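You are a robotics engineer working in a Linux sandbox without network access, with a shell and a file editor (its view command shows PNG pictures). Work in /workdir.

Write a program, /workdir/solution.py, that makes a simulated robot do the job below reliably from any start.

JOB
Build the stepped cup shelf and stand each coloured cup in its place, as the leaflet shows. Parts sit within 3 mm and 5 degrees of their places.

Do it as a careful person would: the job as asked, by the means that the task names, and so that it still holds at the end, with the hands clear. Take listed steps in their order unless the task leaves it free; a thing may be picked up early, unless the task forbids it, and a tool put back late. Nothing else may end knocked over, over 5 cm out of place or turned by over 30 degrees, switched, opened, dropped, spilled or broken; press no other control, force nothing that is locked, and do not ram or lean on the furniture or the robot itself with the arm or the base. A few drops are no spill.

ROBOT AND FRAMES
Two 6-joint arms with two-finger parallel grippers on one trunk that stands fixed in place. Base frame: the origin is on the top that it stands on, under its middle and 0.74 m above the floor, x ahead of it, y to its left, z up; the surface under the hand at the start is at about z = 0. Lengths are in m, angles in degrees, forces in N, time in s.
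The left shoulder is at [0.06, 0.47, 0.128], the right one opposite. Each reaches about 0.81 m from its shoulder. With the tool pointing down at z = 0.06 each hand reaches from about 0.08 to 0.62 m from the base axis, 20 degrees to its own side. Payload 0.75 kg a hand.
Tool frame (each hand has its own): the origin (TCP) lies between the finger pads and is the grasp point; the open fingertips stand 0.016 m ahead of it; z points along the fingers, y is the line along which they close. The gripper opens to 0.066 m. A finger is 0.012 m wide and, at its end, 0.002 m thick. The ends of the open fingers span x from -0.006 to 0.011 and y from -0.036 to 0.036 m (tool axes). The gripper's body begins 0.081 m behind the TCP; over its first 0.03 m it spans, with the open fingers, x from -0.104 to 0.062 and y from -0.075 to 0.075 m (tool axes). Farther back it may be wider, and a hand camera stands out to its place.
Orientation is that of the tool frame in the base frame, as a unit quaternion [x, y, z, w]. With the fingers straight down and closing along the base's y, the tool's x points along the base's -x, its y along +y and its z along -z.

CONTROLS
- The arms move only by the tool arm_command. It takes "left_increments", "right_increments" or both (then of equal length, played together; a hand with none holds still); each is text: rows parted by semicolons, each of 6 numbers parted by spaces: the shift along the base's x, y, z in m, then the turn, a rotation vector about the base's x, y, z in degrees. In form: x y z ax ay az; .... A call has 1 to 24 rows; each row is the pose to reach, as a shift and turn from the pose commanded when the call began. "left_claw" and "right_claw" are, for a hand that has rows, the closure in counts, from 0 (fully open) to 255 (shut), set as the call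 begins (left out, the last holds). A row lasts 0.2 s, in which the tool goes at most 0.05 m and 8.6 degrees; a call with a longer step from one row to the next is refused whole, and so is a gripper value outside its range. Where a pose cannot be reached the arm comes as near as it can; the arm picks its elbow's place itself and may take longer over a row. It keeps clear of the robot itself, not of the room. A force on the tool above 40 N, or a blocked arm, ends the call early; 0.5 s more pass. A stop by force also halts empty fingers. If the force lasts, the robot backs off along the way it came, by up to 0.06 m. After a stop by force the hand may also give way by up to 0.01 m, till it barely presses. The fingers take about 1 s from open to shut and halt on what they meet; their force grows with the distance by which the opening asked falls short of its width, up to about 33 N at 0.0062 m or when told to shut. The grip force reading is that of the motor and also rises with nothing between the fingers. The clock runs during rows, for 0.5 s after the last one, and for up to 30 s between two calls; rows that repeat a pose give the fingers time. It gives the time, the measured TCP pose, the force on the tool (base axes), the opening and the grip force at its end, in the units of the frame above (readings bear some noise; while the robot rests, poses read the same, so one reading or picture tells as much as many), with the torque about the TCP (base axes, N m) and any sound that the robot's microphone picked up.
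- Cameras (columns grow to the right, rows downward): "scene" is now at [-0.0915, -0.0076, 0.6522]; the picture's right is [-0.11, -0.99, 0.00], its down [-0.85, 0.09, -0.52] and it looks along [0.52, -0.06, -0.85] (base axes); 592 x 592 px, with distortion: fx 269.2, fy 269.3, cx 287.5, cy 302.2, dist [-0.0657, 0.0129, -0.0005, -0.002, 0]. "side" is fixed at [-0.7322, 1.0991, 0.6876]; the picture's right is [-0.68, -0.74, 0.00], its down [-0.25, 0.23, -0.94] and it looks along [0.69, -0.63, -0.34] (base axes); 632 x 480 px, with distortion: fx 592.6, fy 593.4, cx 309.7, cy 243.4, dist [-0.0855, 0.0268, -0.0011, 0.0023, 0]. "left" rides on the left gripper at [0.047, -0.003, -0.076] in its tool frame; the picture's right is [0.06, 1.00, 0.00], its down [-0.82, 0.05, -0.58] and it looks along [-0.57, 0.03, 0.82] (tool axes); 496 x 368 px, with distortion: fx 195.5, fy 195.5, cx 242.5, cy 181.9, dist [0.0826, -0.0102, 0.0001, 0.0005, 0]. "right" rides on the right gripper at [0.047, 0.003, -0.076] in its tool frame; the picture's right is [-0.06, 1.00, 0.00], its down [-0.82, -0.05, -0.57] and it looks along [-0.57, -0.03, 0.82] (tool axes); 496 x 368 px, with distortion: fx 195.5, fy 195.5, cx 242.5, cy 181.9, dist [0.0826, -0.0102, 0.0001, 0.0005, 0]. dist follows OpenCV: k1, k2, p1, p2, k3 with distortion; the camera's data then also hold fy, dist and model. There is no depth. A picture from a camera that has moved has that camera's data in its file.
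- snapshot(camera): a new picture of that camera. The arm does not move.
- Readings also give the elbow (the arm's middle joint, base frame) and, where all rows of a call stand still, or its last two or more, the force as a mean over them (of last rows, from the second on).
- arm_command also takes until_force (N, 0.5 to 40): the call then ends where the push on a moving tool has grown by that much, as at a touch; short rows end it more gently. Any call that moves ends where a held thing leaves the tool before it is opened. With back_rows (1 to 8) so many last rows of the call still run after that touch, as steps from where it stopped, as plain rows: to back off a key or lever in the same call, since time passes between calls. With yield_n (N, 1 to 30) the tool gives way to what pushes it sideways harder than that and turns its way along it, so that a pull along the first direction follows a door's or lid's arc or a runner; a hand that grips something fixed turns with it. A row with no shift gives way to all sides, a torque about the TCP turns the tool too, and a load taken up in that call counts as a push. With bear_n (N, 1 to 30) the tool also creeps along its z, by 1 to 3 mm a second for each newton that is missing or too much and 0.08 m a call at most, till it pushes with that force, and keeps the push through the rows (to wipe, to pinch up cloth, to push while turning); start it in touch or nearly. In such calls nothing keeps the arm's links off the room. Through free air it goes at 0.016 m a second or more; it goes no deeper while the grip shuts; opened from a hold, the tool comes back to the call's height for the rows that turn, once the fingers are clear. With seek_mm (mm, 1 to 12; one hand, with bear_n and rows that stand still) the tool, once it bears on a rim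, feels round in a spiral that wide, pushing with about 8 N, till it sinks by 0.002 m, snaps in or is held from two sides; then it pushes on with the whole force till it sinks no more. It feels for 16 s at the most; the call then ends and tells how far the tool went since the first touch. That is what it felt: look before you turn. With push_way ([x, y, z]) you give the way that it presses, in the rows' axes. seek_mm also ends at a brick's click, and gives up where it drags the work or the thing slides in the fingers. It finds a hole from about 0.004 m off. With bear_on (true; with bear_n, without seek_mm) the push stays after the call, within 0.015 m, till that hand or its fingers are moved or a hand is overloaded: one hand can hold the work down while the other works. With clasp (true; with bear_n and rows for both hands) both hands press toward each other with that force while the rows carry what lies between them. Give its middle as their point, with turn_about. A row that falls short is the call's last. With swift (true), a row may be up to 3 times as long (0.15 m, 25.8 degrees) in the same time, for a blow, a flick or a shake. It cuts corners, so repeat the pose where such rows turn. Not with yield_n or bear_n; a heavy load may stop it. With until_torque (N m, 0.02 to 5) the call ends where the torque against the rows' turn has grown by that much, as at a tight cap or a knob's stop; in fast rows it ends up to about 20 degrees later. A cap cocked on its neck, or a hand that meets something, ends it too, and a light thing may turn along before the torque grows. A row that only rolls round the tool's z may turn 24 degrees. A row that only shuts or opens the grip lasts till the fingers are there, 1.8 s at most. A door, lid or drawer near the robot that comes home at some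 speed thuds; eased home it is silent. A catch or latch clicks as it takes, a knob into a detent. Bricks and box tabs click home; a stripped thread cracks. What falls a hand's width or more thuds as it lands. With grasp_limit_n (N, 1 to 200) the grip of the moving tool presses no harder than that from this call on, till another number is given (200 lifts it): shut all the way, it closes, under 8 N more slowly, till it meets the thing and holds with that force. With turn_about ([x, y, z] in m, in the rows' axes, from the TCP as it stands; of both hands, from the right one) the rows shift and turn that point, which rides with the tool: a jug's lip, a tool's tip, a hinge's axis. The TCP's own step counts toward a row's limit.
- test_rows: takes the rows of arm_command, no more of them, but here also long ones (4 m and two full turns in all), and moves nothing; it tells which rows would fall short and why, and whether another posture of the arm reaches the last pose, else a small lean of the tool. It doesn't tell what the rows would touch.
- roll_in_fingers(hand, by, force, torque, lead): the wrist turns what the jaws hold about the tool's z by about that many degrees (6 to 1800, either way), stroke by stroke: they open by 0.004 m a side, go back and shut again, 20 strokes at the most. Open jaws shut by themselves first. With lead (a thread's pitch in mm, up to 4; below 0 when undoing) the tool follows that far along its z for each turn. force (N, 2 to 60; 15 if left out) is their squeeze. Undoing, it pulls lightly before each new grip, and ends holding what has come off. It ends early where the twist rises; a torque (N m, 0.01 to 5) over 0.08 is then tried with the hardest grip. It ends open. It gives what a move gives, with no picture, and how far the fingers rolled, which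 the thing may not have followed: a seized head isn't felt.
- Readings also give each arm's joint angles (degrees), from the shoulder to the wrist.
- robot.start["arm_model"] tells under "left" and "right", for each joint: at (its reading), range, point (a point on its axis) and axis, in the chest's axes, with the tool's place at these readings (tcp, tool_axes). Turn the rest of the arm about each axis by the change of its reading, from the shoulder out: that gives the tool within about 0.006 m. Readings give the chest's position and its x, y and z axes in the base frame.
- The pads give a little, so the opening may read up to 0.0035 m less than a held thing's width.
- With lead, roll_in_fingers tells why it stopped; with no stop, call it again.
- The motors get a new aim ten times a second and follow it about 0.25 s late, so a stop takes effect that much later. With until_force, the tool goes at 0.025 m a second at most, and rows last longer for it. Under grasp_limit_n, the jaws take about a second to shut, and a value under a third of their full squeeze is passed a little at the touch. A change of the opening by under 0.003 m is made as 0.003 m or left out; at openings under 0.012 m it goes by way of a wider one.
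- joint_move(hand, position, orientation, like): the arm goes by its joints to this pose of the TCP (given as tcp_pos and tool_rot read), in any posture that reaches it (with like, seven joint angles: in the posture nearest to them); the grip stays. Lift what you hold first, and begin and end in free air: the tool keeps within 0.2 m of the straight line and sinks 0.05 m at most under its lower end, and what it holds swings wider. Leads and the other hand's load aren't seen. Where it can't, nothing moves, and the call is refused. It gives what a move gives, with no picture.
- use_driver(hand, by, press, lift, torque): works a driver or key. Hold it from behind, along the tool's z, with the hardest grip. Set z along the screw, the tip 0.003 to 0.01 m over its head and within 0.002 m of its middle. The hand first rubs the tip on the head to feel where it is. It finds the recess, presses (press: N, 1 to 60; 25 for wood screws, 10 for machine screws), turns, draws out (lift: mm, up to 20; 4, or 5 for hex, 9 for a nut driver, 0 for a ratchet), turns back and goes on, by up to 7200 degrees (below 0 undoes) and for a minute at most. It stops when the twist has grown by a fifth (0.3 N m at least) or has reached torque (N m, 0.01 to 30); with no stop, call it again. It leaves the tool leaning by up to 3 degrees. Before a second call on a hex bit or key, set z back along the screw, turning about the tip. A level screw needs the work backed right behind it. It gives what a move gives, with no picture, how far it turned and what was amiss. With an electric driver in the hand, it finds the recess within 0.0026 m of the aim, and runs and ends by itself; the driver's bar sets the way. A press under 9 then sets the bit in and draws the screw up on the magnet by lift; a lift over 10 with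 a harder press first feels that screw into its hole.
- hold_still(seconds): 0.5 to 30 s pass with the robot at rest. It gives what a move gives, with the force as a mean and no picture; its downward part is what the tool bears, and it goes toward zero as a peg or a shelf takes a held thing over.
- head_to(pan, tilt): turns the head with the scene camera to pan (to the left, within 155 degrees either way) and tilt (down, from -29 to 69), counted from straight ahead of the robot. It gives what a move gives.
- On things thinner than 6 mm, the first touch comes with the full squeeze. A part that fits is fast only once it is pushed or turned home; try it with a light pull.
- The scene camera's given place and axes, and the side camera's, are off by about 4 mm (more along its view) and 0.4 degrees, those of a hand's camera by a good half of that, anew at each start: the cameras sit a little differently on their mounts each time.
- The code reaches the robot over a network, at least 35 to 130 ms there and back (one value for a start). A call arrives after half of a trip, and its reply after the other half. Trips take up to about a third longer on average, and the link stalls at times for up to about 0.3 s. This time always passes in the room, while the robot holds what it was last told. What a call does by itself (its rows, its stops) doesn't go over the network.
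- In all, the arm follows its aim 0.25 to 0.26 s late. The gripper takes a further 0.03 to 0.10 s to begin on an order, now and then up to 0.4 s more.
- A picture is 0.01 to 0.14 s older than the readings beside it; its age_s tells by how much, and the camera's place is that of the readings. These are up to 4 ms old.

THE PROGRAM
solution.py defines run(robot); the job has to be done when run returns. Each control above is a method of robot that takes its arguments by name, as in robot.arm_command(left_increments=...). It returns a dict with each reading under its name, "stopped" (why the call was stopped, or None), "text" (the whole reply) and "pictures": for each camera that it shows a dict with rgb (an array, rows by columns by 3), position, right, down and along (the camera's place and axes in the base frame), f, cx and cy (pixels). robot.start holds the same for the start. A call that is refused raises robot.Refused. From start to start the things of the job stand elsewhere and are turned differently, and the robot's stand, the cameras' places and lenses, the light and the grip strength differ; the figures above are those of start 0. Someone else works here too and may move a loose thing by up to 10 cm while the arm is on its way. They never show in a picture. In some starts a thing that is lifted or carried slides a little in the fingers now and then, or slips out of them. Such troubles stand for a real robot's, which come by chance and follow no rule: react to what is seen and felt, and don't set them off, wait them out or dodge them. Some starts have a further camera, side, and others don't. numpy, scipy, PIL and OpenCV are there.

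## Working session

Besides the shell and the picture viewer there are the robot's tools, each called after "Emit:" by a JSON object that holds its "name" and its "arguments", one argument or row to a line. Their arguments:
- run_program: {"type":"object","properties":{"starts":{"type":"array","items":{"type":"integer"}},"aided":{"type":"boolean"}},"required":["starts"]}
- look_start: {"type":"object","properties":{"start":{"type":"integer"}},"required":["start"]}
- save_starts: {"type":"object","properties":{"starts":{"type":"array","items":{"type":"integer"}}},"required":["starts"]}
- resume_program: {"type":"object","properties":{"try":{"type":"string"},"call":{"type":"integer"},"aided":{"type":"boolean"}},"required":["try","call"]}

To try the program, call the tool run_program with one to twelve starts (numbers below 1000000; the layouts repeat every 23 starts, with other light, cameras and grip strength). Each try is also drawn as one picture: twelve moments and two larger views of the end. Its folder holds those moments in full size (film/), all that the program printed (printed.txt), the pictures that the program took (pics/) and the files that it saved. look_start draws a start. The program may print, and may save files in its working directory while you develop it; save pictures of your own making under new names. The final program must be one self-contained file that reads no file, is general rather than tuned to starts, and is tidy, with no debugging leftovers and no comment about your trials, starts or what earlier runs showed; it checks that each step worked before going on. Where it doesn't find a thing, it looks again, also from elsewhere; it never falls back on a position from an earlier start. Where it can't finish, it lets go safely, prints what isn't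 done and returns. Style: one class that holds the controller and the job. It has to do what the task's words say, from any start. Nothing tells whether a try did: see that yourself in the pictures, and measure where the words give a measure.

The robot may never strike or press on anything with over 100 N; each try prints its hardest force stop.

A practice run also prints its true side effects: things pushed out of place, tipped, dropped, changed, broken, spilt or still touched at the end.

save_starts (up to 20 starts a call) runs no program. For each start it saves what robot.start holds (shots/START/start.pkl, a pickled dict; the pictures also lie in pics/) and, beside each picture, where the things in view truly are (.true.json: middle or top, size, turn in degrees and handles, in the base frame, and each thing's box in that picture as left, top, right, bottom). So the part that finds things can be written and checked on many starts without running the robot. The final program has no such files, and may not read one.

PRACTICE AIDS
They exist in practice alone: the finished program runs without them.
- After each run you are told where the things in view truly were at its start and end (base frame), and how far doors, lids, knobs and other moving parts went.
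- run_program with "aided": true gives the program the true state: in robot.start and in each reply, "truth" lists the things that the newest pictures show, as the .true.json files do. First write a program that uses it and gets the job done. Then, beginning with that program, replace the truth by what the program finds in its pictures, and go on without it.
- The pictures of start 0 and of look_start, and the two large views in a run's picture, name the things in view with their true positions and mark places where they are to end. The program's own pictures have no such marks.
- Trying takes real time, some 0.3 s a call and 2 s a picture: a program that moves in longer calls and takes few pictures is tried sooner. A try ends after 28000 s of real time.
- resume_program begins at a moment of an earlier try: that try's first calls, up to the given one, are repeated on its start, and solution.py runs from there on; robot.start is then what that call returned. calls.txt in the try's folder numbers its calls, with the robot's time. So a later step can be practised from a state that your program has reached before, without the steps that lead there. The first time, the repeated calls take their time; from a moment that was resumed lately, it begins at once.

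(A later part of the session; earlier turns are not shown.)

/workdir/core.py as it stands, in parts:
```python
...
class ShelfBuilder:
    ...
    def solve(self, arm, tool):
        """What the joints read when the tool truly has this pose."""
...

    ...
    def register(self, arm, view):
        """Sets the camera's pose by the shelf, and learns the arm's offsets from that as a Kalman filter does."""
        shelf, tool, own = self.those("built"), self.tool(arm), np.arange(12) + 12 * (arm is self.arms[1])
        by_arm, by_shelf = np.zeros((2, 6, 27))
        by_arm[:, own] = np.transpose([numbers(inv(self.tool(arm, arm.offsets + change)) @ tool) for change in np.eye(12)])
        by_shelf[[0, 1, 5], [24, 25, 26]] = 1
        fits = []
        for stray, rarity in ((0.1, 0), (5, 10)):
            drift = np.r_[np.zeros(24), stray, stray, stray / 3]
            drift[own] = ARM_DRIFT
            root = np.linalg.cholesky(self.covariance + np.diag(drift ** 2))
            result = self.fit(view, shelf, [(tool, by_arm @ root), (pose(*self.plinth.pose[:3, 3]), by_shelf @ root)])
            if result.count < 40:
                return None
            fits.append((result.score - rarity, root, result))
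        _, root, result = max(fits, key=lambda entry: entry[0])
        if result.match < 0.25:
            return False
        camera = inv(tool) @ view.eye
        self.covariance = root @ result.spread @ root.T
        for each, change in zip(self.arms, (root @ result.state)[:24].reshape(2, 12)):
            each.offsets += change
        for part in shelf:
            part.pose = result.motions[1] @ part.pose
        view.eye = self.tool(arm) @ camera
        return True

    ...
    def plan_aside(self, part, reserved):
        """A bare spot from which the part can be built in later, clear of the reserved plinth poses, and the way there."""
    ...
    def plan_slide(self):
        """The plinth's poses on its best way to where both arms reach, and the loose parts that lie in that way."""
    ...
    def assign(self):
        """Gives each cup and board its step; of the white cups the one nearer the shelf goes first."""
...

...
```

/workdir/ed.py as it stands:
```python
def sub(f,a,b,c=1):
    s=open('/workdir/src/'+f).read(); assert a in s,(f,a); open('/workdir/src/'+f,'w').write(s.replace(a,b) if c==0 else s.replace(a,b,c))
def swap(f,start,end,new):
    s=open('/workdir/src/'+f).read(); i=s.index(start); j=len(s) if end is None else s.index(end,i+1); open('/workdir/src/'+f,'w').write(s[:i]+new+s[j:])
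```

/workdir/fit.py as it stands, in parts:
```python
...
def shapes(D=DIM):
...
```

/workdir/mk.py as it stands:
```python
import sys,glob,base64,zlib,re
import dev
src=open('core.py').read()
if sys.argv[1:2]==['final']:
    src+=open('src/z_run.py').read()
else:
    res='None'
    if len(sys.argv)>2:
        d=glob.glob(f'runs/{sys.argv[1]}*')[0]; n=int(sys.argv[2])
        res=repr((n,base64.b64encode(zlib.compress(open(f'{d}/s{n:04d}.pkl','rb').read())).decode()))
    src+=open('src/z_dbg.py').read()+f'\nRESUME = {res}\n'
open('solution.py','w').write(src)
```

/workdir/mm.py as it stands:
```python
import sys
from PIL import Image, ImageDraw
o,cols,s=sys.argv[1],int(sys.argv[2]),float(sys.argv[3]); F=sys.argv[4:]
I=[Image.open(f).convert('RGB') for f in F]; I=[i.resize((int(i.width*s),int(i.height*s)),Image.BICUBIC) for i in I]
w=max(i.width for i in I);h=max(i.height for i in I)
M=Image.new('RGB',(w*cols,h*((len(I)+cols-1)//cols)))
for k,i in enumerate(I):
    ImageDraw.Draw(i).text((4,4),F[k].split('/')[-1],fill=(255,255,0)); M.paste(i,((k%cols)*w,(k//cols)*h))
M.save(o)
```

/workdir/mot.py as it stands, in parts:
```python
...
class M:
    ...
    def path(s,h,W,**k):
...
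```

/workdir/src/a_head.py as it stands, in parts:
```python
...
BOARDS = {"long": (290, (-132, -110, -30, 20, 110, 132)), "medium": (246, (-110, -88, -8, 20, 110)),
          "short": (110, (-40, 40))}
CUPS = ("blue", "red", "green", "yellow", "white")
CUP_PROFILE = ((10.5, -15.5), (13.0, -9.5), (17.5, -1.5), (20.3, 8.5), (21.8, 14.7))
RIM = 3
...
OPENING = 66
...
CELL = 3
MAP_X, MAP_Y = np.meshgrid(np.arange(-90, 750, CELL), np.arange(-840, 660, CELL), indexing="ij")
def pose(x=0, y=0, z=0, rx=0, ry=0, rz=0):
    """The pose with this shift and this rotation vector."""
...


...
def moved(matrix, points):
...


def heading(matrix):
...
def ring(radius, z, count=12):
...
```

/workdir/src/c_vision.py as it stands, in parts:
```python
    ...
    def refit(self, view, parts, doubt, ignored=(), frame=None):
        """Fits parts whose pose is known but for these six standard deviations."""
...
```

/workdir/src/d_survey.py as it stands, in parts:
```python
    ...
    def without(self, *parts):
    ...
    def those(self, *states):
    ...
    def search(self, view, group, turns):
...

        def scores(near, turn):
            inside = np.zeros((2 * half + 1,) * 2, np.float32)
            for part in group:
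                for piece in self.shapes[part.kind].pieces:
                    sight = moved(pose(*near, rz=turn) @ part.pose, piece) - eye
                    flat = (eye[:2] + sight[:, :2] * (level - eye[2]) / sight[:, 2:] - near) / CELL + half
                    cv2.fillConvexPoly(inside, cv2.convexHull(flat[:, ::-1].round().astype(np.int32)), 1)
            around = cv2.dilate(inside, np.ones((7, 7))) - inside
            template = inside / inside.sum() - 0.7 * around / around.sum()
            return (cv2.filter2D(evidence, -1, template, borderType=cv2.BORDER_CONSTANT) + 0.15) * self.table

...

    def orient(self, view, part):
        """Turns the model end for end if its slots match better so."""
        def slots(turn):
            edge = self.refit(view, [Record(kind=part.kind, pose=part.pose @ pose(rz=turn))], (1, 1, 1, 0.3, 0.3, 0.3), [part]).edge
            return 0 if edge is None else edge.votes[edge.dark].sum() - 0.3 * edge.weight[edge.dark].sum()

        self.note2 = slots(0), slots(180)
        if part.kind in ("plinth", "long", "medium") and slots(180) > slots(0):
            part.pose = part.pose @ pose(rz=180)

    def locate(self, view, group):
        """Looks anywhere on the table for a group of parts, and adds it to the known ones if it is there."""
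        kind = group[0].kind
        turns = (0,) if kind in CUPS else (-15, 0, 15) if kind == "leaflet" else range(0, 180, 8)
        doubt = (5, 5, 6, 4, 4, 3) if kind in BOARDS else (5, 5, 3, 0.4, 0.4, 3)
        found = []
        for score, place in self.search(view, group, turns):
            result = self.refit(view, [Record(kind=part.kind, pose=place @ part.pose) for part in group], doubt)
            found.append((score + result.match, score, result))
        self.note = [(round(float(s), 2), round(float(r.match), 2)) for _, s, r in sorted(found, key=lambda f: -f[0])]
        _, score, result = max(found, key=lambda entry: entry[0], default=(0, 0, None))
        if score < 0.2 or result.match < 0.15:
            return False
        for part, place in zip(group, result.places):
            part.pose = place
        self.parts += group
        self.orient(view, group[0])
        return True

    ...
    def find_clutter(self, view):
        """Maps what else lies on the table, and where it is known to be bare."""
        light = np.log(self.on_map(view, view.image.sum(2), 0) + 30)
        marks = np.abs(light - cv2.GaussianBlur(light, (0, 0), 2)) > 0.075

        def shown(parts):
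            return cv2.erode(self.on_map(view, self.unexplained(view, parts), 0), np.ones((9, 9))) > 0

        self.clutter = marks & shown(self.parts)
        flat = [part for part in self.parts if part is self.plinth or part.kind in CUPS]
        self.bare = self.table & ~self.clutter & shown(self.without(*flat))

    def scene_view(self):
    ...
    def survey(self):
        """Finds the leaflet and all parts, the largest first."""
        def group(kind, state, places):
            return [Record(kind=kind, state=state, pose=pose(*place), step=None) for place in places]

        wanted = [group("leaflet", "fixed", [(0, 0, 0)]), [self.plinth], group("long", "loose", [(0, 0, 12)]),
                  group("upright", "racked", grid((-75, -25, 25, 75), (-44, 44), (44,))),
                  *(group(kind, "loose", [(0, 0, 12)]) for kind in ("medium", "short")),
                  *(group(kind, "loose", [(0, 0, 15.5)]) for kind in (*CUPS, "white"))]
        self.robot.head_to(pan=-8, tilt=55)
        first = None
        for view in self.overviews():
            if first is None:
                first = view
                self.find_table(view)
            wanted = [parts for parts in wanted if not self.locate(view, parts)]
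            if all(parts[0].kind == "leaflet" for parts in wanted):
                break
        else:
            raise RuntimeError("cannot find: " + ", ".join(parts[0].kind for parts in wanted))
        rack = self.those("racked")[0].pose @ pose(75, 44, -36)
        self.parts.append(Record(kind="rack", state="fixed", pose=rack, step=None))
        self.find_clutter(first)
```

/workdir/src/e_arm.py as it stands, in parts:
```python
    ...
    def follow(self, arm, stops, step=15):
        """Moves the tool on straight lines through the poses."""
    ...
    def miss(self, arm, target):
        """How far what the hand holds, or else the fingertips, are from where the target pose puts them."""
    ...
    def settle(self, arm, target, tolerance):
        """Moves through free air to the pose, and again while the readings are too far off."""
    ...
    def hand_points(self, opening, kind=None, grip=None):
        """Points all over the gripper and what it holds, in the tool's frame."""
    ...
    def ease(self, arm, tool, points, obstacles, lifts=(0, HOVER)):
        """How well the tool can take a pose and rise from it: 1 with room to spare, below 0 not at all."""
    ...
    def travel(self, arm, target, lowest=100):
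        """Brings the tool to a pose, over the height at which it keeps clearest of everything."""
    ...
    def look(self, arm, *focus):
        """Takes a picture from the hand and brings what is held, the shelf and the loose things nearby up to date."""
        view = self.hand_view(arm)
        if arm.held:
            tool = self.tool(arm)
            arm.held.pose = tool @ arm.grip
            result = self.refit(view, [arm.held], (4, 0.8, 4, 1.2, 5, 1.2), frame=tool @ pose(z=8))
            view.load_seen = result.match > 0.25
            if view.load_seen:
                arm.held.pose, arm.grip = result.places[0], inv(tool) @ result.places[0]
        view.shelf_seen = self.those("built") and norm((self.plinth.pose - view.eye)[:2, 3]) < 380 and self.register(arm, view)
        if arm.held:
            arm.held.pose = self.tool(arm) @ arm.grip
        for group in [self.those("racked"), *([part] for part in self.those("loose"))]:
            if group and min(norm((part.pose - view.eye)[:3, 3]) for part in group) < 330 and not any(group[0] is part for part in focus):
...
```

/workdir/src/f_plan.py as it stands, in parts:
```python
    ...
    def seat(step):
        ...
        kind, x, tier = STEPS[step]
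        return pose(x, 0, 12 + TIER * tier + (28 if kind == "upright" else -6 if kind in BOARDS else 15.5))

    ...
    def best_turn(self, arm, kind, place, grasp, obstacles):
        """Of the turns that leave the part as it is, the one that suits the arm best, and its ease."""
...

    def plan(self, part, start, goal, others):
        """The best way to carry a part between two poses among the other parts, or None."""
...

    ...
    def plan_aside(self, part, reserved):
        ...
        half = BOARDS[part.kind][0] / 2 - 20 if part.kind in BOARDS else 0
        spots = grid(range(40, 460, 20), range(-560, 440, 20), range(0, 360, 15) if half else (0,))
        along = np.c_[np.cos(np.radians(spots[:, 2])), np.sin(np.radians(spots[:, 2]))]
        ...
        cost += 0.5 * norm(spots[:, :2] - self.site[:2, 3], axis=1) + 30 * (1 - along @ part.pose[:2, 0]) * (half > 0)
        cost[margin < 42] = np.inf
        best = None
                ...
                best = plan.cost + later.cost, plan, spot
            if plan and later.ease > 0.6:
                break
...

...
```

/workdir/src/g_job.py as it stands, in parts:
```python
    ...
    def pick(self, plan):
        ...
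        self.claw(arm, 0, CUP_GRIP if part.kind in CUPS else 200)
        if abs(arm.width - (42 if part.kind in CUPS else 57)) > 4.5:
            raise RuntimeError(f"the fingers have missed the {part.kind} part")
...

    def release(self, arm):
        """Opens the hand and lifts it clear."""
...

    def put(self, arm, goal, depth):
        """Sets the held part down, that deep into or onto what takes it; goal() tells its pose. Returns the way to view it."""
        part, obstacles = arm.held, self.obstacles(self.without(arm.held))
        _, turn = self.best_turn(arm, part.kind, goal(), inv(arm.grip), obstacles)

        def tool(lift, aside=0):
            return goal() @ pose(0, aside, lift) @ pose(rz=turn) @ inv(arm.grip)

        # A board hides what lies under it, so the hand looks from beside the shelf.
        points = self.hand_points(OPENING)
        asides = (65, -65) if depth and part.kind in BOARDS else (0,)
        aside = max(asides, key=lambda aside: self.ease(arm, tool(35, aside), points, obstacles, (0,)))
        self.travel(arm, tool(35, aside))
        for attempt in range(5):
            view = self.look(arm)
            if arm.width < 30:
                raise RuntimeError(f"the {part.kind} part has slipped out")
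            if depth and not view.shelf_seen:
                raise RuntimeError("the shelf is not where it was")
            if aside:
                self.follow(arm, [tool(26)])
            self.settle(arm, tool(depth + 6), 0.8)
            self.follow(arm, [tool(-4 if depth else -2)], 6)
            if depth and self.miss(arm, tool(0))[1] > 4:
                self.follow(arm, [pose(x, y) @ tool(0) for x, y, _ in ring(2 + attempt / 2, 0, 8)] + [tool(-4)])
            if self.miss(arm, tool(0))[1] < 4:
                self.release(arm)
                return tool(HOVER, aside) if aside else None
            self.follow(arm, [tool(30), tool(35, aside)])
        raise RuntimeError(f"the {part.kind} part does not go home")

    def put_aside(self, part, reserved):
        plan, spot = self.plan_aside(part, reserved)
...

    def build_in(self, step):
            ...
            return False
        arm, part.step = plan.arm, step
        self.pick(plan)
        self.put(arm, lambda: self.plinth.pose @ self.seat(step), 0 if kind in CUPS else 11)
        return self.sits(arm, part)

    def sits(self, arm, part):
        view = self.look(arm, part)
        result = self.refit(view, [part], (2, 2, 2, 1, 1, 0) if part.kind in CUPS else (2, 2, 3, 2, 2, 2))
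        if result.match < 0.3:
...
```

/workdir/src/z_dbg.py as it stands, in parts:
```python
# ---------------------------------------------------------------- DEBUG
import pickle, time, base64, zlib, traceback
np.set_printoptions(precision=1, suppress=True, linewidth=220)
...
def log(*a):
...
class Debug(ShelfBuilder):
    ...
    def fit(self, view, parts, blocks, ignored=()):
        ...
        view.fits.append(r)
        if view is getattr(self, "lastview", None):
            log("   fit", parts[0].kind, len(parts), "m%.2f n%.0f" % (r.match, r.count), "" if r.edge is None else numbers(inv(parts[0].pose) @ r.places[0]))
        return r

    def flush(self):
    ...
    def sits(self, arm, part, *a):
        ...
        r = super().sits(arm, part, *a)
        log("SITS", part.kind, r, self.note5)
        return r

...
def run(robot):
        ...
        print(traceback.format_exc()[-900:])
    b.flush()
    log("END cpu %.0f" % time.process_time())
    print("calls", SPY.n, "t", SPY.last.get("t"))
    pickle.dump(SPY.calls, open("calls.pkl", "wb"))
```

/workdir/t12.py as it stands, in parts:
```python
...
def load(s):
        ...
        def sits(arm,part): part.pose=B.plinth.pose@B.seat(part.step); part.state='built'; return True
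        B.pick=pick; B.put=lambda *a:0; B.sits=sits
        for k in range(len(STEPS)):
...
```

```bash
cd /workdir && python3 - <<'E'
from ed import *
sub('a_head.py','(21.8, 14.7)','(22, 14.7)')
sub('d_survey.py','''        self.find_clutter(first)
''','''        self.find_clutter(first)
        self.plinth.pose = pose(*self.plinth.pose[:2, 3], 12, rz=heading(self.plinth.pose))
''')
sub('f_plan.py','else 15.5))','else 15.3))')
sub('f_plan.py','later.ease > 0.6','later.ease > 0.45')
swap('g_job.py','    def put(','    def put_aside','''    def put(self, arm, goal, depth):
        """Sets the held part down, that deep into or onto what takes it; goal() tells its pose."""
        part, obstacles = arm.held, self.obstacles(self.without(arm.held))
        _, turn = self.best_turn(arm, part.kind, goal(), inv(arm.grip), obstacles)

        def tool(lift, aside=0):
            return goal() @ pose(0, aside, lift) @ pose(rz=turn) @ inv(arm.grip)

        # A board hides what lies under it, so the hand looks from beside the shelf.
        points = self.hand_points(OPENING)
        asides = (75, -75) if depth and part.kind in BOARDS else (0,)
        aside = max(asides, key=lambda aside: self.ease(arm, tool(35, aside), points, obstacles, (0,)))
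        self.travel(arm, tool(35, aside))
        for attempt in range(5):
            view = self.look(arm)
            if arm.width < 30:
                raise RuntimeError(f"the {part.kind} part has slipped out")
            if depth and not view.shelf_seen:
                raise RuntimeError("the shelf is not where it was")
            if aside:
                self.follow(arm, [tool(26)])
            self.settle(arm, tool(depth + 4.5), 0.8)
            self.follow(arm, [tool(-2.5 if depth else -1)], 4)
            if depth and self.miss(arm, tool(0))[1] > 4:
                self.follow(arm, [pose(x, y) @ tool(4) for x, y, _ in ring(2 + attempt / 2, 0, 8)] + [tool(-2.5)])
            if self.miss(arm, tool(0))[1] < 4:
                return self.release(arm)
            self.follow(arm, [tool(30), tool(35, aside)])
        raise RuntimeError(f"the {part.kind} part does not go home")

''')
sub('g_job.py','''        arm, part.step = plan.arm, step
''','''        arm, part.step = plan.arm, step
        if kind in BOARDS:
            seat = self.plinth.pose @ self.seat(step)
            _, turn = self.best_turn(arm, kind, seat, plan.grasp, self.obstacles(self.parts))
            self.travel(arm, seat @ pose(z=35, rz=turn) @ plan.grasp)
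            if not self.look(arm).shelf_seen:
                raise RuntimeError("the shelf is not where it was")
''')
sub('g_job.py','(42 if part.kind in CUPS else 57)) > 4.5','(39 if part.kind in CUPS else 57)) > 4')
sub('e_arm.py','''result = self.refit(view, [arm.held], (4, 0.8, 4, 1.2, 5, 1.2), frame''','''result = self.refit(view, [arm.held], (4, 0.8, 5, 1, 1.5 if arm.held.kind in CUPS else 4, 1), frame''')
sub('z_dbg.py','''        if view is getattr(self, "lastview", None):
''','''        if view is getattr(self, "lastview", None) and r.count and sys._getframe(2).f_code.co_name not in ("slots", "locate"):
''')
sub('z_dbg.py','import pickle,','import sys, pickle,')
sub('z_dbg.py','''        log("SITS", part.kind, r, self.note5)''','''        log("SITS", part.kind, r, None if self.note5 is None else np.r_[self.note5[0], self.note5[1]])''')
sub('z_dbg.py','''    b.flush()
    log("END''','''    b.flush()
    log("FINAL", b.plinth.pose[:3, 3], heading(b.plinth.pose))
    log("END''')
E
python3 mk.py; export OMP_NUM_THREADS=1 OPENBLAS_NUM_THREADS=1; python3 t11.py 10 19 14 0; python3 mm.py v/a.jpg 3 1 v/w10.png v/w19.png v/w1.png v/w8.png v/w6.png v/w20.png
```

```text
10 |le 41/13 39/6 MISSED |pl 88/34 53/22 e8 o0,4 |lo 82/59 81/58 e21 o14,7 |up 67/46 e2 |me 86/47 87/44 e16 o9,1 |sh 85/45 60/16 |bl 56/42 e5 |re 48/37 e5 |gr 76/50 e5 |ye 62/55 e7 |wh 61/54 63/46 |wh 63/46 44/16 e3 6s
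19 |le 51/79 |pl 84/52 85/48 e6 o4,6 |lo 84/65 68/23 e9 o16,5 |up 40/16 33/7 |me 77/37 77/36 e11 o-0,2 |sh 82/47 |bl 53/44 e9 |re 59/43 e4 |gr 66/48 e5 |ye 55/41 e2 |wh 55/33 50/28 e12 |wh 50/28 58/7 5s
14 |le 51/38 50/13 |pl 85/48 54/12 e3 o3,8 |lo 84/55 85/53 e10 o8,10 |up 62/34 e5 |me 82/49 82/47 e5 o-0,3 |sh 78/59 78/59 |bl 63/48 e3 |re 57/52 e1 |gr 55/51 e4 |ye 65/44 e3 |wh 65/40 62/41 e4 |wh 62/41 59/6 4s
0 |le 47/76 46/18 |pl 87/54 53/10 e11 o9,4 |lo 79/58 78/57 e9 o3,6 |up 68/41 e13 |me 76/55 76/55 e9 o2,0 |sh 85/70 |bl 69/56 e12 |re 62/41 e14 |gr 65/49 e12 |ye 67/35 e12 |wh 66/37 59/43 e14 |wh 59/43 51/7 4s
```

View /workdir/v/a.jpg

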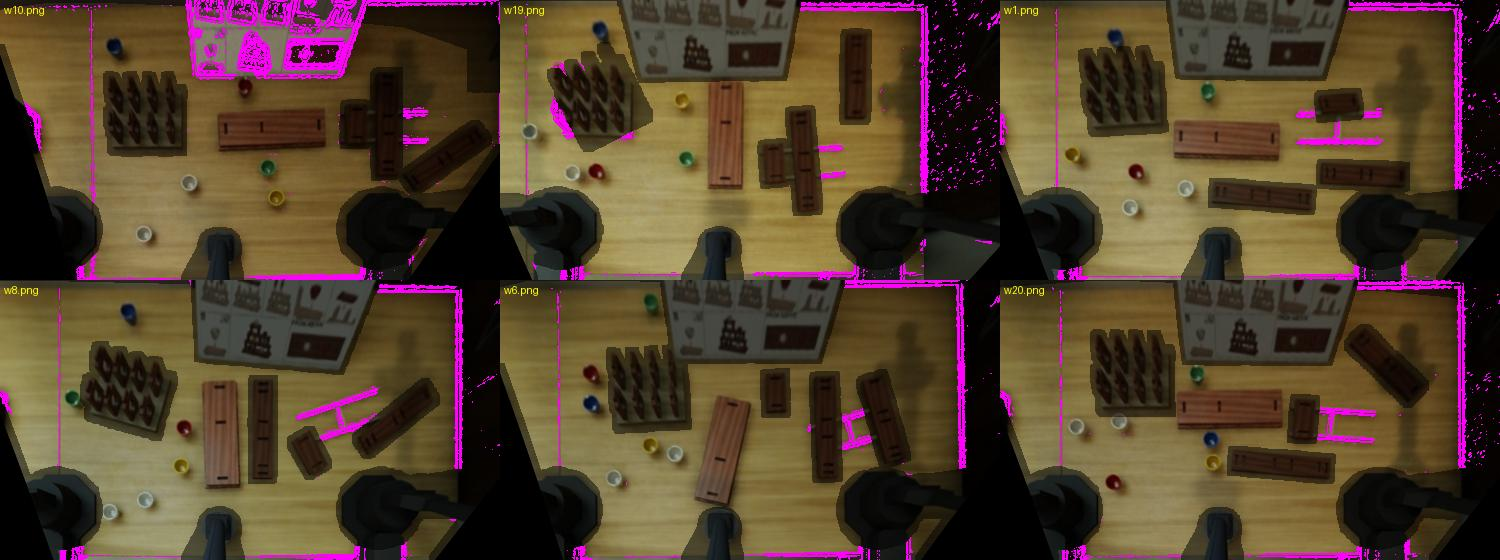

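```bash
cd /workdir && python3 - <<'E'
from ed import *
swap('d_survey.py','        def scores(near, turn):','    def orient','''        def template(near, turn):
            inside = np.zeros((2 * half + 1,) * 2, np.float32)
            for part in group:
                for piece in self.shapes[part.kind].pieces:
                    sight = moved(pose(*near, rz=turn) @ part.pose, piece) - eye
                    flat = (eye[:2] + sight[:, :2] * (level - eye[2]) / sight[:, 2:] - near) / CELL + half
                    cv2.fillConvexPoly(inside, cv2.convexHull(flat[:, ::-1].round().astype(np.int32)), 1)
            around = cv2.dilate(inside, np.ones((7, 7))) - inside
            return inside / inside.sum() - 0.7 * around / around.sum()

        def best_turns(near):
            """For every cell the best score and its turn, with the parts seen as they would be at this spot."""
            scores = np.array([cv2.filter2D(evidence, -1, template(near, turn), borderType=cv2.BORDER_CONSTANT)
                               for turn in turns])
            return (scores.max(0) + 0.15) * self.table, np.take(turns, scores.argmax(0))

        rough, found = best_turns(eye[:2] + (0.6 * eye[2], 0))[0], []
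        while len(found) < 4 and rough.max() > max([0.1] + [0.6 * score for score, _ in found]):
            near = MAP_X.flat[rough.argmax()], MAP_Y.flat[rough.argmax()]
            nearby = np.hypot(MAP_X - near[0], MAP_Y - near[1]) < max(35, 0.7 * size)
            rough[nearby] = 0
            scores, turned = best_turns(near)
            cell = (scores * nearby).argmax()
            found.append((scores.flat[cell], pose(MAP_X.flat[cell], MAP_Y.flat[cell], rz=turned.flat[cell])))
        return found

''')
sub('d_survey.py','''(-15, 0, 15) if kind == "leaflet" else range(0, 180, 8)
        doubt = (5, 5, 6, 4, 4, 3) if kind in BOARDS else (5, 5, 3, 0.4, 0.4, 3)''','''range(-30, 31, 4) if kind == "leaflet" else range(0, 180, 4)
        doubt = (5, 5, 6, 4, 4, 3) if kind in BOARDS else (15, 15, 6, 0.4, 2, 6) if kind == "leaflet" else (5, 5, 3, 0.4, 0.4, 3)''')
E
export OMP_NUM_THREADS=1 OPENBLAS_NUM_THREADS=1; python3 -c "import dev"; python3 t11.py $(seq 0 11) > v/o1.txt & python3 t11.py $(seq 12 22) > v/o2.txt; wait; cat v/o1.txt v/o2.txt | sed -E 's/ \|(bl|re|gr|ye) ([0-9]+\/[0-9]+)[^|]*/ \1\2/g'
```

```text
0 |le 47/78 41/79 |pl 86/54 53/11 e11 o9,4 |lo 79/58 65/32 e9 o3,6 |up 69/41 e13 |me 77/52 77/52 e12 o1,-1 |sh 85/70 bl69/56|re 62/41 e14 gr65/49|ye 67/35 e12 |wh 66/37 59/43 e14 |wh 59/43 51/7 12s
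1 |le 49/80 |pl 87/53 e6 o4,9 |lo 81/53 74/11 e8 o8,18 |up 62/44 e8 |me 86/38 e8 o0,14 |sh 77/47 bl53/44|re 57/45 e5 gr62/46|ye 64/39 e6 |wh 66/48 59/43 e5 |wh 59/43 56/7 8s
2 |le 47/81 |pl 84/56 54/12 e4 o4,8 |lo 79/61 70/35 e11 o8,11 |up 70/44 e5 |me 80/54 e6 o7,-1 |sh 84/66 bl66/49|re 54/48 e6 gr65/48|ye 63/46 e7 |wh 67/56 59/46 e7 |wh 59/46 9s
3 |le 52/77 |pl 85/55 52/18 e5 o4,8 |lo 81/61 70/17 e10 o6,4 |up 71/37 e6 |me 81/31 e10 o-3,7 |sh 83/67 bl69/57|re 60/48 e3 gr59/49|ye 60/44 e1 |wh 59/46 59/42 e10 |wh 59/42 59/7 8s
4 |le 47/78 |pl 83/55 83/55 e6 o3,7 |lo 71/56 72/22 e17 o2,-1 |up 64/37 40/13 e6 |me 79/50 80/48 e8 o1,4 |sh 85/57 bl58/47|re 55/51 e4 gr52/40|ye 43/30 e12 |wh 60/42 55/34 e5 |wh 55/34 59/7 10s
5 |le 48/80 |pl 89/62 e12 o11,6 |lo 81/61 69/23 e14 o7,13 |up 64/44 30/10 e11 |me 79/40 e15 o3,0 |sh 80/36 bl66/51|re 55/42 e11 gr62/49|ye 61/47 e10 |wh 62/46 61/43 e10 |wh 61/43 45/7 7s
6 |le 52/79 |pl 87/59 55/13 e3 o7,13 |lo 85/64 76/29 e13 o19,9 |up 61/49 e2 |me 85/53 e16 o15,-1 |sh 84/60 bl62/46|re 53/48 e3 gr59/37|ye 64/44 e2 |wh 69/43 63/47 |wh 63/47 e2 10s
7 |le 48/80 |pl 83/58 e2 o4,8 |lo 84/42 84/42 e7 o1,8 |up 62/43 e5 |me 73/31 74/29 e6 o-2,1 |sh 78/57 bl62/55|re 59/54 e2 gr63/53|ye 63/36 e5 |wh 73/42 65/42 |wh 65/42 55/7 e5 10s
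8 |le 52/81 |pl 85/55 58/21 e1 o3,10 |lo 87/70 87/69 e7 o18,8 |up 70/40 e1 |me 85/43 85/41 e3 o0,4 |sh 85/58 bl55/45|re 59/46 e2 gr57/47|ye 63/41 e4 |wh 63/50 58/50 e1 |wh 58/50 47/9 10s
9 |le 48/80 |pl 89/53 53/12 e2 o6,12 |lo 81/65 70/24 e6 o19,8 |up 67/45 e3 |me 79/35 80/34 e6 o-1,3 |sh 82/48 bl58/34|re 60/40 e2 gr65/51|ye 65/44 e1 |wh 65/40 56/47 e2 |wh 56/47 9s
10 |le 38/79 36/79 |pl 88/34 79/31 e7 o1,4 |lo 81/58 75/46 e20 o16,7 |up 67/46 e2 |me 85/47 84/47 e16 o8,1 |sh 85/45 bl56/42|re 47/38 e3 gr76/50|ye 62/55 e7 |wh 61/54 63/46 |wh 63/46 e3 9s
11 |le 48/77 |pl 82/57 81/57 e4 o10,5 |lo 79/63 72/7 e12 o9,6 |up 63/39 e6 |me 80/60 80/57 e8 o6,-2 |sh 85/62 bl54/38|re 55/42 e1 gr61/48|ye 59/41 e2 |wh 64/45 70/35 e3 |wh 70/35 58/6 7s
12 |le 46/78 |pl 86/58 53/14 e9 o10,5 |lo 82/56 55/12 e8 o7,9 |up 64/39 e8 |me 62/54 62/51 e14 o4,-4 |sh 80/40 bl59/53|re 57/42 e9 gr66/50|ye 59/37 e8 |wh 57/42 61/34 |wh 61/34 52/17 e15 12s
13 |le 54/78 49/14 |pl 85/50 52/14 e7 o8,2 |lo 79/60 64/22 e9 o8,6 |up 73/41 e11 |me 76/42 76/37 e12 o-1,0 |sh 81/36 bl53/45|re 57/50 e6 gr66/49|ye 57/39 e6 |wh 68/43 57/37 e6 |wh 57/37 53/9 12s
14 |le 51/79 |pl 85/48 54/11 e3 o3,8 |lo 85/53 84/54 e8 o8,9 |up 61/36 e6 |me 81/40 80/39 e5 o0,4 |sh 78/59 bl63/48|re 57/52 e1 gr58/43|ye 65/44 e3 |wh 65/40 62/41 e4 |wh 62/41 59/6 10s
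15 |le 53/78 |pl 86/59 e5 o7,4 |lo 71/46 71/41 e9 o2,3 |up 64/37 38/11 e8 |me 78/42 e11 o-1,4 |sh 84/58 bl61/49|re 58/55 e6 gr66/50|ye 64/45 e4 |wh 60/39 50/34 e8 |wh 50/34 48/10 7s
16 |le 49/80 |pl 80/50 73/49 e3 o5,1 |lo 84/59 70/34 e9 o7,13 |up 59/35 e4 |me 80/55 80/54 e21 o3,-1 |sh 82/29 bl56/45|re 51/45 e4 gr61/48|ye 61/36 e7 |wh 60/41 57/41 e3 |wh 57/41 58/7 10s
17 |le 52/78 |pl 86/48 86/47 e8 o5,11 |lo 84/63 73/15 e13 o15,5 |up 69/38 e12 |me 82/22 e9 o-4,5 |sh 84/51 bl68/50|re 56/40 e9 gr64/38|ye 64/36 e7 |wh 58/40 58/36 e15 |wh 58/36 8s
18 |le 50/80 |pl 88/64 50/18 e5 o8,3 |lo 77/66 77/52 e7 o13,6 |up 66/43 35/9 e8 |me 77/39 77/39 e7 o1,6 |sh 81/41 bl62/51|re 56/43 e8 gr65/51|ye 64/41 e4 |wh 70/47 70/40 e6 |wh 70/40 54/6 11s
19 |le 51/79 |pl 85/48 54/18 e4 o4,6 |lo 84/64 68/23 e9 o16,6 |up 70/36 e5 |me 77/36 e10 o-0,3 |sh 82/49 bl53/44|re 59/43 e4 gr66/48|ye 55/41 e2 |wh 55/33 50/28 e12 |wh 50/28 58/7 9s
20 |le 50/80 |pl 85/56 86/54 e2 o4,9 |lo 85/67 70/17 e6 o16,6 |up 69/43 e2 |me 80/37 e5 o-1,7 |sh 85/56 bl70/59|re 61/42 e5 gr61/41|ye 61/39 e5 |wh 61/42 57/33 |wh 57/33 43/7 e1 6s
21 |le 50/79 |pl 83/53 54/13 e10 o4,7 |lo 80/57 69/25 e16 o2,4 |up 68/37 e10 |me 77/49 77/49 e15 o-0,3 |sh 81/63 bl59/45|re 56/46 e12 gr55/52|ye 62/34 e14 |wh 60/45 58/35 |wh 58/35 52/8 e6 7s
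22 |le 47/79 |pl 84/58 e8 o4,8 |lo 85/63 69/29 e8 o12,4 |up 65/43 e10 |me 77/49 67/31 e10 o2,-1 |sh 77/44 bl61/50|re 57/49 e8 gr66/55|ye 64/49 e6 |wh 59/47 61/41 |wh 61/41 57/17 e12 7s
```

```bash
cd /workdir && python3 - <<'E'
from ed import *
sub('d_survey.py','''        flat = [part for part in self.parts if part is self.plinth or part.kind in CUPS]
        self.bare = self.table & ~self.clutter & shown(self.without(*flat))
''','''        # A board may lie on battens, which then stick out from under it.
        _, heaps = cv2.connectedComponents(np.uint8(~shown([part for part in self.parts if part.kind in BOARDS])))
        propped = np.isin(heaps, heaps[cv2.dilate(np.uint8(self.clutter), np.ones((5, 5))) > 0]) & (heaps > 0)
        self.bare = self.table & ~self.clutter & ~propped & shown(self.those("fixed", "racked"))
''')
sub('f_plan.py','range(40, 460, 20)','range(-20, 460, 20)')
sub('f_plan.py','cost[margin < 42]','cost[margin < (48 if half else 42)]')
swap('f_plan.py','        points = self.hand_points(OPENING)\n        return max((self.ease','    def plan(','''        points, tools = self.hand_points(OPENING), {turn: place @ pose(rz=turn) @ grasp for turn in turns}
        best = -np.inf, 0
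        for slack, turn in sorted(((self.slack(self.solve(arm, tool)), turn) for turn, tool in tools.items()), reverse=True):
            if min(slack / 15, 1) > best[0]:
                best = max(best, (self.ease(arm, tools[turn], points, obstacles), turn), key=lambda entry: entry[0] )
        return best

'''.replace('entry[0] )','entry[0])'))
E
export OMP_NUM_THREADS=1 OPENBLAS_NUM_THREADS=1; python3 -c "import dev"; (python3 t11.py $(seq 0 11) > v/o1.txt; timeout 420 python3 t12.py 1 8 10 11 0 2 3 4 5 6 7 9 > v/p1.txt 2>&1) & (python3 t11.py $(seq 12 22) > v/o2.txt; timeout 420 python3 t12.py 19 20 21 22 $(seq 12 18) > v/p2.txt 2>&1); wait; cat v/p1.txt v/p2.txt
```

```text
Traceback (most recent call last):
  File "/workdir/t12.py", line 29, in <module>
    if B.build_in(k): break
       ~~~~~~~~~~^^^
  File "/workdir/core.py", line 971, in build_in
    self.travel(arm, seat @ pose(z=35, rz=turn) @ plan.grasp)
    ~~~~~~~~~~~^^^^^^^^^^^^^^^^^^^^^^^^^^^^^^^^^^^^^^^^^^^^^^
  File "/workdir/core.py", line 654, in travel
    self.park(self.arms[arm is self.arms[0]])
    ~~~~~~~~~^^^^^^^^^^^^^^^^^^^^^^^^^^^^^^^^
  File "/workdir/core.py", line 680, in park
    self.travel(arm, parked, 100 if self.table is not None else 300)
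    ~~~~~~~~~~~^^^^^^^^^^^^^^^^^^^^^^^^^^^^^^^^^^^^^^^^^^^^^^^^^^^^^
  File "/workdir/core.py", line 667, in travel
    self.drive(arm, path)
    ~~~~~~~~~~^^^^^^^^^^^
  File "/workdir/core.py", line 578, in drive
    self.send(arm, poses[1:])
    ~~~~~~~~~^^^^^^^^^^^^^^^^
  File "/workdir/core.py", line 564, in send
    reply = self.robot.arm_command(**{arm.name + "_increments": text}, **options)
            ^^^^^^^^^^^^^^^^^^^^^^
AttributeError: 'types.SimpleNamespace' object has no attribute 'arm_command'
Traceback (most recent call last):
  File "/workdir/t12.py", line 29, in <module>
    if B.build_in(k): break
       ~~~~~~~~~~^^^
  File "/workdir/core.py", line 971, in build_in
    self.travel(arm, seat @ pose(z=35, rz=turn) @ plan.grasp)
    ~~~~~~~~~~~^^^^^^^^^^^^^^^^^^^^^^^^^^^^^^^^^^^^^^^^^^^^^^
  File "/workdir/core.py", line 654, in travel
    self.park(self.arms[arm is self.arms[0]])
    ~~~~~~~~~^^^^^^^^^^^^^^^^^^^^^^^^^^^^^^^^
  File "/workdir/core.py", line 680, in park
    self.travel(arm, parked, 100 if self.table is not None else 300)
    ~~~~~~~~~~~^^^^^^^^^^^^^^^^^^^^^^^^^^^^^^^^^^^^^^^^^^^^^^^^^^^^^
  File "/workdir/core.py", line 667, in travel
    self.drive(arm, path)
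    ~~~~~~~~~~^^^^^^^^^^^
  File "/workdir/core.py", line 578, in drive
    self.send(arm, poses[1:])
    ~~~~~~~~~^^^^^^^^^^^^^^^^
  File "/workdir/core.py", line 564, in send
    reply = self.robot.arm_command(**{arm.name + "_increments": text}, **options)
            ^^^^^^^^^^^^^^^^^^^^^^
AttributeError: 'types.SimpleNamespace' object has no attribute 'arm_command'
```

```bash
cd /workdir && sed -i 's/B.pick=pick; /B.pick=pick; B.travel=lambda *a:0; B.look=lambda *a:Record(shelf_seen=True); /' t12.py; export OMP_NUM_THREADS=1 OPENBLAS_NUM_THREADS=1; python3 mk.py; (timeout 1500 python3 t12.py 1 8 10 11 0 2 3 4 5 6 7 9 > v/p1.txt 2>&1 &) ; (timeout 1500 python3 t12.py 19 20 21 22 $(seq 12 18) > v/p2.txt 2>&1 &); sleep 240; cat v/p1.txt v/p2.txt
```

```text
1: lon>r10(140,-180)e1.0 whi>l10(80,120)e1.0 Sl13c0.9 [200,35] | uL20 uL20 uL20 wL0!0.5 bL10!0.4 lR30 uL10 uL10 uL20 gL10!0.4 yL0!0.5 mR30 uL10 uL10 rL30!0.3 sR40 wL0!0.5 8s
8: FAIL no way to move the long part aside 1s
10: gre>r10(60,-160)e1.0 yel>r10(100,-260)e1.0 whi>l10(40,120)e1.0 Sl13c2.0 [160,35] | uL20 uL20 uL20 wL0!0.5 bL0!0.5 lR-30 uL10 uL10 uL20 gR0!0.5 yR10!0.4 mR10!0.5 uL10 uL10 rR10!0.4 sR-30!0.3 wL0!0.5 16s
11: gre>l10(60,180)e1.0 yel>l10(200,280)e1.0 Sl13c0.8 [180,65] | uL20 uL20 uL20 wL0!0.5 bL0!0.5 lR10 uL10 uL10 uL20 gL0!0.5 yL0!0.5 mR40!0.4 uL20 uL10 rL0!0.5 sR20 wL30!0.3 10s
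0: blu>l0(20,140)e1.0 whi>l10(220,260)e1.0 Sr13c2.1 [200,35] | uL20 uL20 uL20 wL0!0.5 bL0!0.5 lR10 uL20 uL10 uL20 gL10!0.4 yL0!0.5 mR30 uL10 uL10 rL10!0.4 sR40 wL0!0.5 11s
2: sho>r10(80,-160)e1.0 blu>l10(220,260)e1.0 yel>l10(60,160)e1.0 Sl13c1.4 [180,35] whi>l40(-20,160)e0.8 | uL20 uL20 uL20 wL0!0.5 bL0!0.5 lR0 uL20 uL20 uL20 gL0!0.5 yL0!0.5 mR20 uL10 uL10 rL10!0.4 sR40 wL0!0.5 16s
3: sho>r10(120,-180)e1.0 blu>l10(100,60)e1.0 Sl13c0.8 [200,35] | uL20 uL10 uL20 wL0!0.5 bL0!0.5 lR10 uL10 uL20 uL20 gL10!0.4 yL0!0.5 mR30 uL20 uL10 rL10!0.4 sR40 wL0!0.5 11s
4: blu>l10(240,260)e1.0 red>r10(80,-120)e1.0 whi>l10(80,120)e1.0 Sl13c1.0 [200,35] | uL20 uL20 uL20 wL0!0.5 bL0!0.5 lR0 uL10 uL20 uL20 gL10!0.4 yR10!0.4 mR30 uL10 uL10 rR0!0.5 sR30 wL0!0.5 15s
5: blu>l10(80,120)e1.0 yel>l10(440,80)e1.0 Sl13c1.8 [200,65] | uL20 uL20 uL20 wL0!0.5 bL0!0.5 lR10!0.4 uL10 uL20 uL10 gL0!0.5 yL0!0.5 mR20!0.3 uL20 uL10 rL0!0.5 sR20 wL20!0.4 10s
6: yel>l10(80,240)e1.0 whi>l10(220,260)e1.0 Sr13c4.8 [180,35] | uL20 uL20 uL20 wL0!0.5 bL0!0.5 lR10 uL10 uL20 uL20 gL40!0.1 yL0!0.5 mR-30 uL10 uL10 rL10!0.4 sR30 wL0!0.5 10s
7: lon>r10(160,-280)e1.0 red>r10(0,-140)e1.0 whi>l10(40,140)e1.0 whi>l10(60,240)e1.0 Sl13c3.1 [160,35] | uL20 uL20 uL20 wL0!0.5 bL0!0.5 lR10 uL10 uL20 uL20 gL0!0.5 yL0!0.5 mR20 uL10 uL10 rR0!0.5 sR30 wL0!0.5 15s
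9: Sl13c1.5 [160,35] | uL20 uL20 uL20 wL0!0.5 bL0!0.5 lR-30 uL10 uL10 uL20 gL0!0.5 yL0!0.5 mR-30 uL10 uL10 rL10!0.4 sR30 wL0!0.5 7s
19: gre>l10(320,140)e1.0 Sl13c2.7 [200,65] | uL20 uL20 uL10 wL0!0.5 bL10!0.4 lR10 uL20 uL10 uL20 gL0!0.5 yL0!0.5 mR-30!0.3 uL20 uL10 rL0!0.5 sR20 wL10!0.4 8s
20: lon>r10(100,-220)e1.0 blu>l10(60,120)e1.0 yel>l10(60,220)e1.0 Sl13c1.4 [180,35] | uL20 uL20 uL20 wL0!0.5 bL0!0.5 lR10 uL10 uL10 uL20 gL10!0.4 yL0!0.5 mR30 uL10 uL10 rL10!0.4 sR30 wL0!0.5 13s
21: sho>l10(80,160)e0.6 whi>l10(100,60)e1.0 Sr13c1.0 [200,35] | uL20 uL20 uL20 wL0!0.5 bL0!0.5 lR10 uL20 uL10 uL20 gR10!0.4 yL0!0.5 mR-20 uL10 uL10 rL10!0.4 sL10 wL0!0.5 11s
22: lon>r10(160,-280)e1.0 gre>l10(260,260)e1.0 yel>l10(20,160)e1.0 Sl13c4.8 [180,35] | uL20 uL20 uL20 wL0!0.5 bL0!0.5 lR10 uL20 uL20 uL20 gL0!0.5 yL0!0.5 mR30 uL10 uL10 rL30!0.3 sR30 wL0!0.5 16s
12: yel>l10(40,140)e1.0 Sl13c1.7 [160,65] | uL20 uL20 uL20 wL0!0.5 bR0!0.5 lR10 uL20 uL30 uL20 gL0!0.5 yL0!0.5 mR10!0.3 uL10 uL10 rL0!0.5 sR20 wL10!0.4 9s
13: gre>l10(380,80)e1.0 Sr13c2.8 [160,65] | uL20 uL10 uL20 wL0!0.5 bL0!0.5 lR10 uL10 uL20 uL10 gL0!0.5 yL0!0.5 mR10!0.3 uL20 uL10 rL0!0.5 sR20 wL10!0.4 9s
14: sho>l30(60,120)e1.0 Sr13c1.0 [200,35] | uL20 uL20 uL20 wL0!0.5 bL0!0.5 lR10 uL20 uL10 uL20 gL10!0.4 yL0!0.5 mR30 uL10 uL10 rL10!0.4 sL0 wL0!0.5 8s
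15: red>l10(80,120)e1.0 gre>l10(80,200)e1.0 yel>r10(240,-180)e1.0 Sl13c0.8 [200,65] lon>r20(360,40)e0.7 | uL20 uL20 uL0 wL0!0.5 bL0!0.5 lL10 uL20 uL10 uL20 gL0!0.5 yR0!0.5 mR40!0.4 uL20 uL10 rL0!0.5 sR20 wL10!0.4 13s
16: Sl13c0.5 [200,65] | uL20 uL20 uL20 wL0!0.5 bR10!0.4 lR10 uL10 uL20 uL10 gL0!0.5 yL0!0.5 mR-30!0.3 uL20 uL10 rL0!0.5 sR20 wL10!0.4 7s
17: blu>l10(80,120)e1.0 Sr13c0.7 [200,35] | uL20 uL20 uL20 wL40!0.2 bL0!0.5 lR0 uL20 uL10 uL20 gL0!0.5 yL0!0.5 mR20 uL10 uL10 rL10!0.4 sR40 wL0!0.5 7s
18: whi>l10(40,140)e1.0 Sr13c3.0 [180,35] | uL20 uL20 uL20 wL0!0.5 bL0!0.5 lR-30 uL10 uL10 uL20 gR0!0.5 yL20!0.4 mR-30 uL10 uL10 rL10!0.4 sR40 wL0!0.5 8s
```

```bash
cd /workdir && cat > t19.py <<'E'
from t12 import *
B=load(8); B.assign(); path,way=B.plan_slide(); B.site=path[-1]; print([p.kind for p in way],path[0][:2,3],path[-1][:2,3],heading(path[-1]),B.note4)
p=way[0]; print(p.pose[:3,3],heading(p.pose))
pl=B.plan_later
def later(part,spot):
    r=pl(part,spot); r2=B.plan(part,part.pose,spot,B.without(part)); print(spot[:2,3],round(heading(spot)),r and round(r.ease,2),r2 and round(r2.ease,2)); return r
B.plan_later=later
try: B.plan_aside(p,path)
except RuntimeError as e: print(e)
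E
python3 t19.py | head -20; python3 mm.py v/a.jpg 2 1.5 v/w8.png v/w15.png
```

```text
['long', 'yellow'] [277.35  -5.05] [200.  65.] 90.0 5.8776292589043795
[ 292.93 -127.81   11.26] -0.34510301281287764
no way to move the long part aside
```

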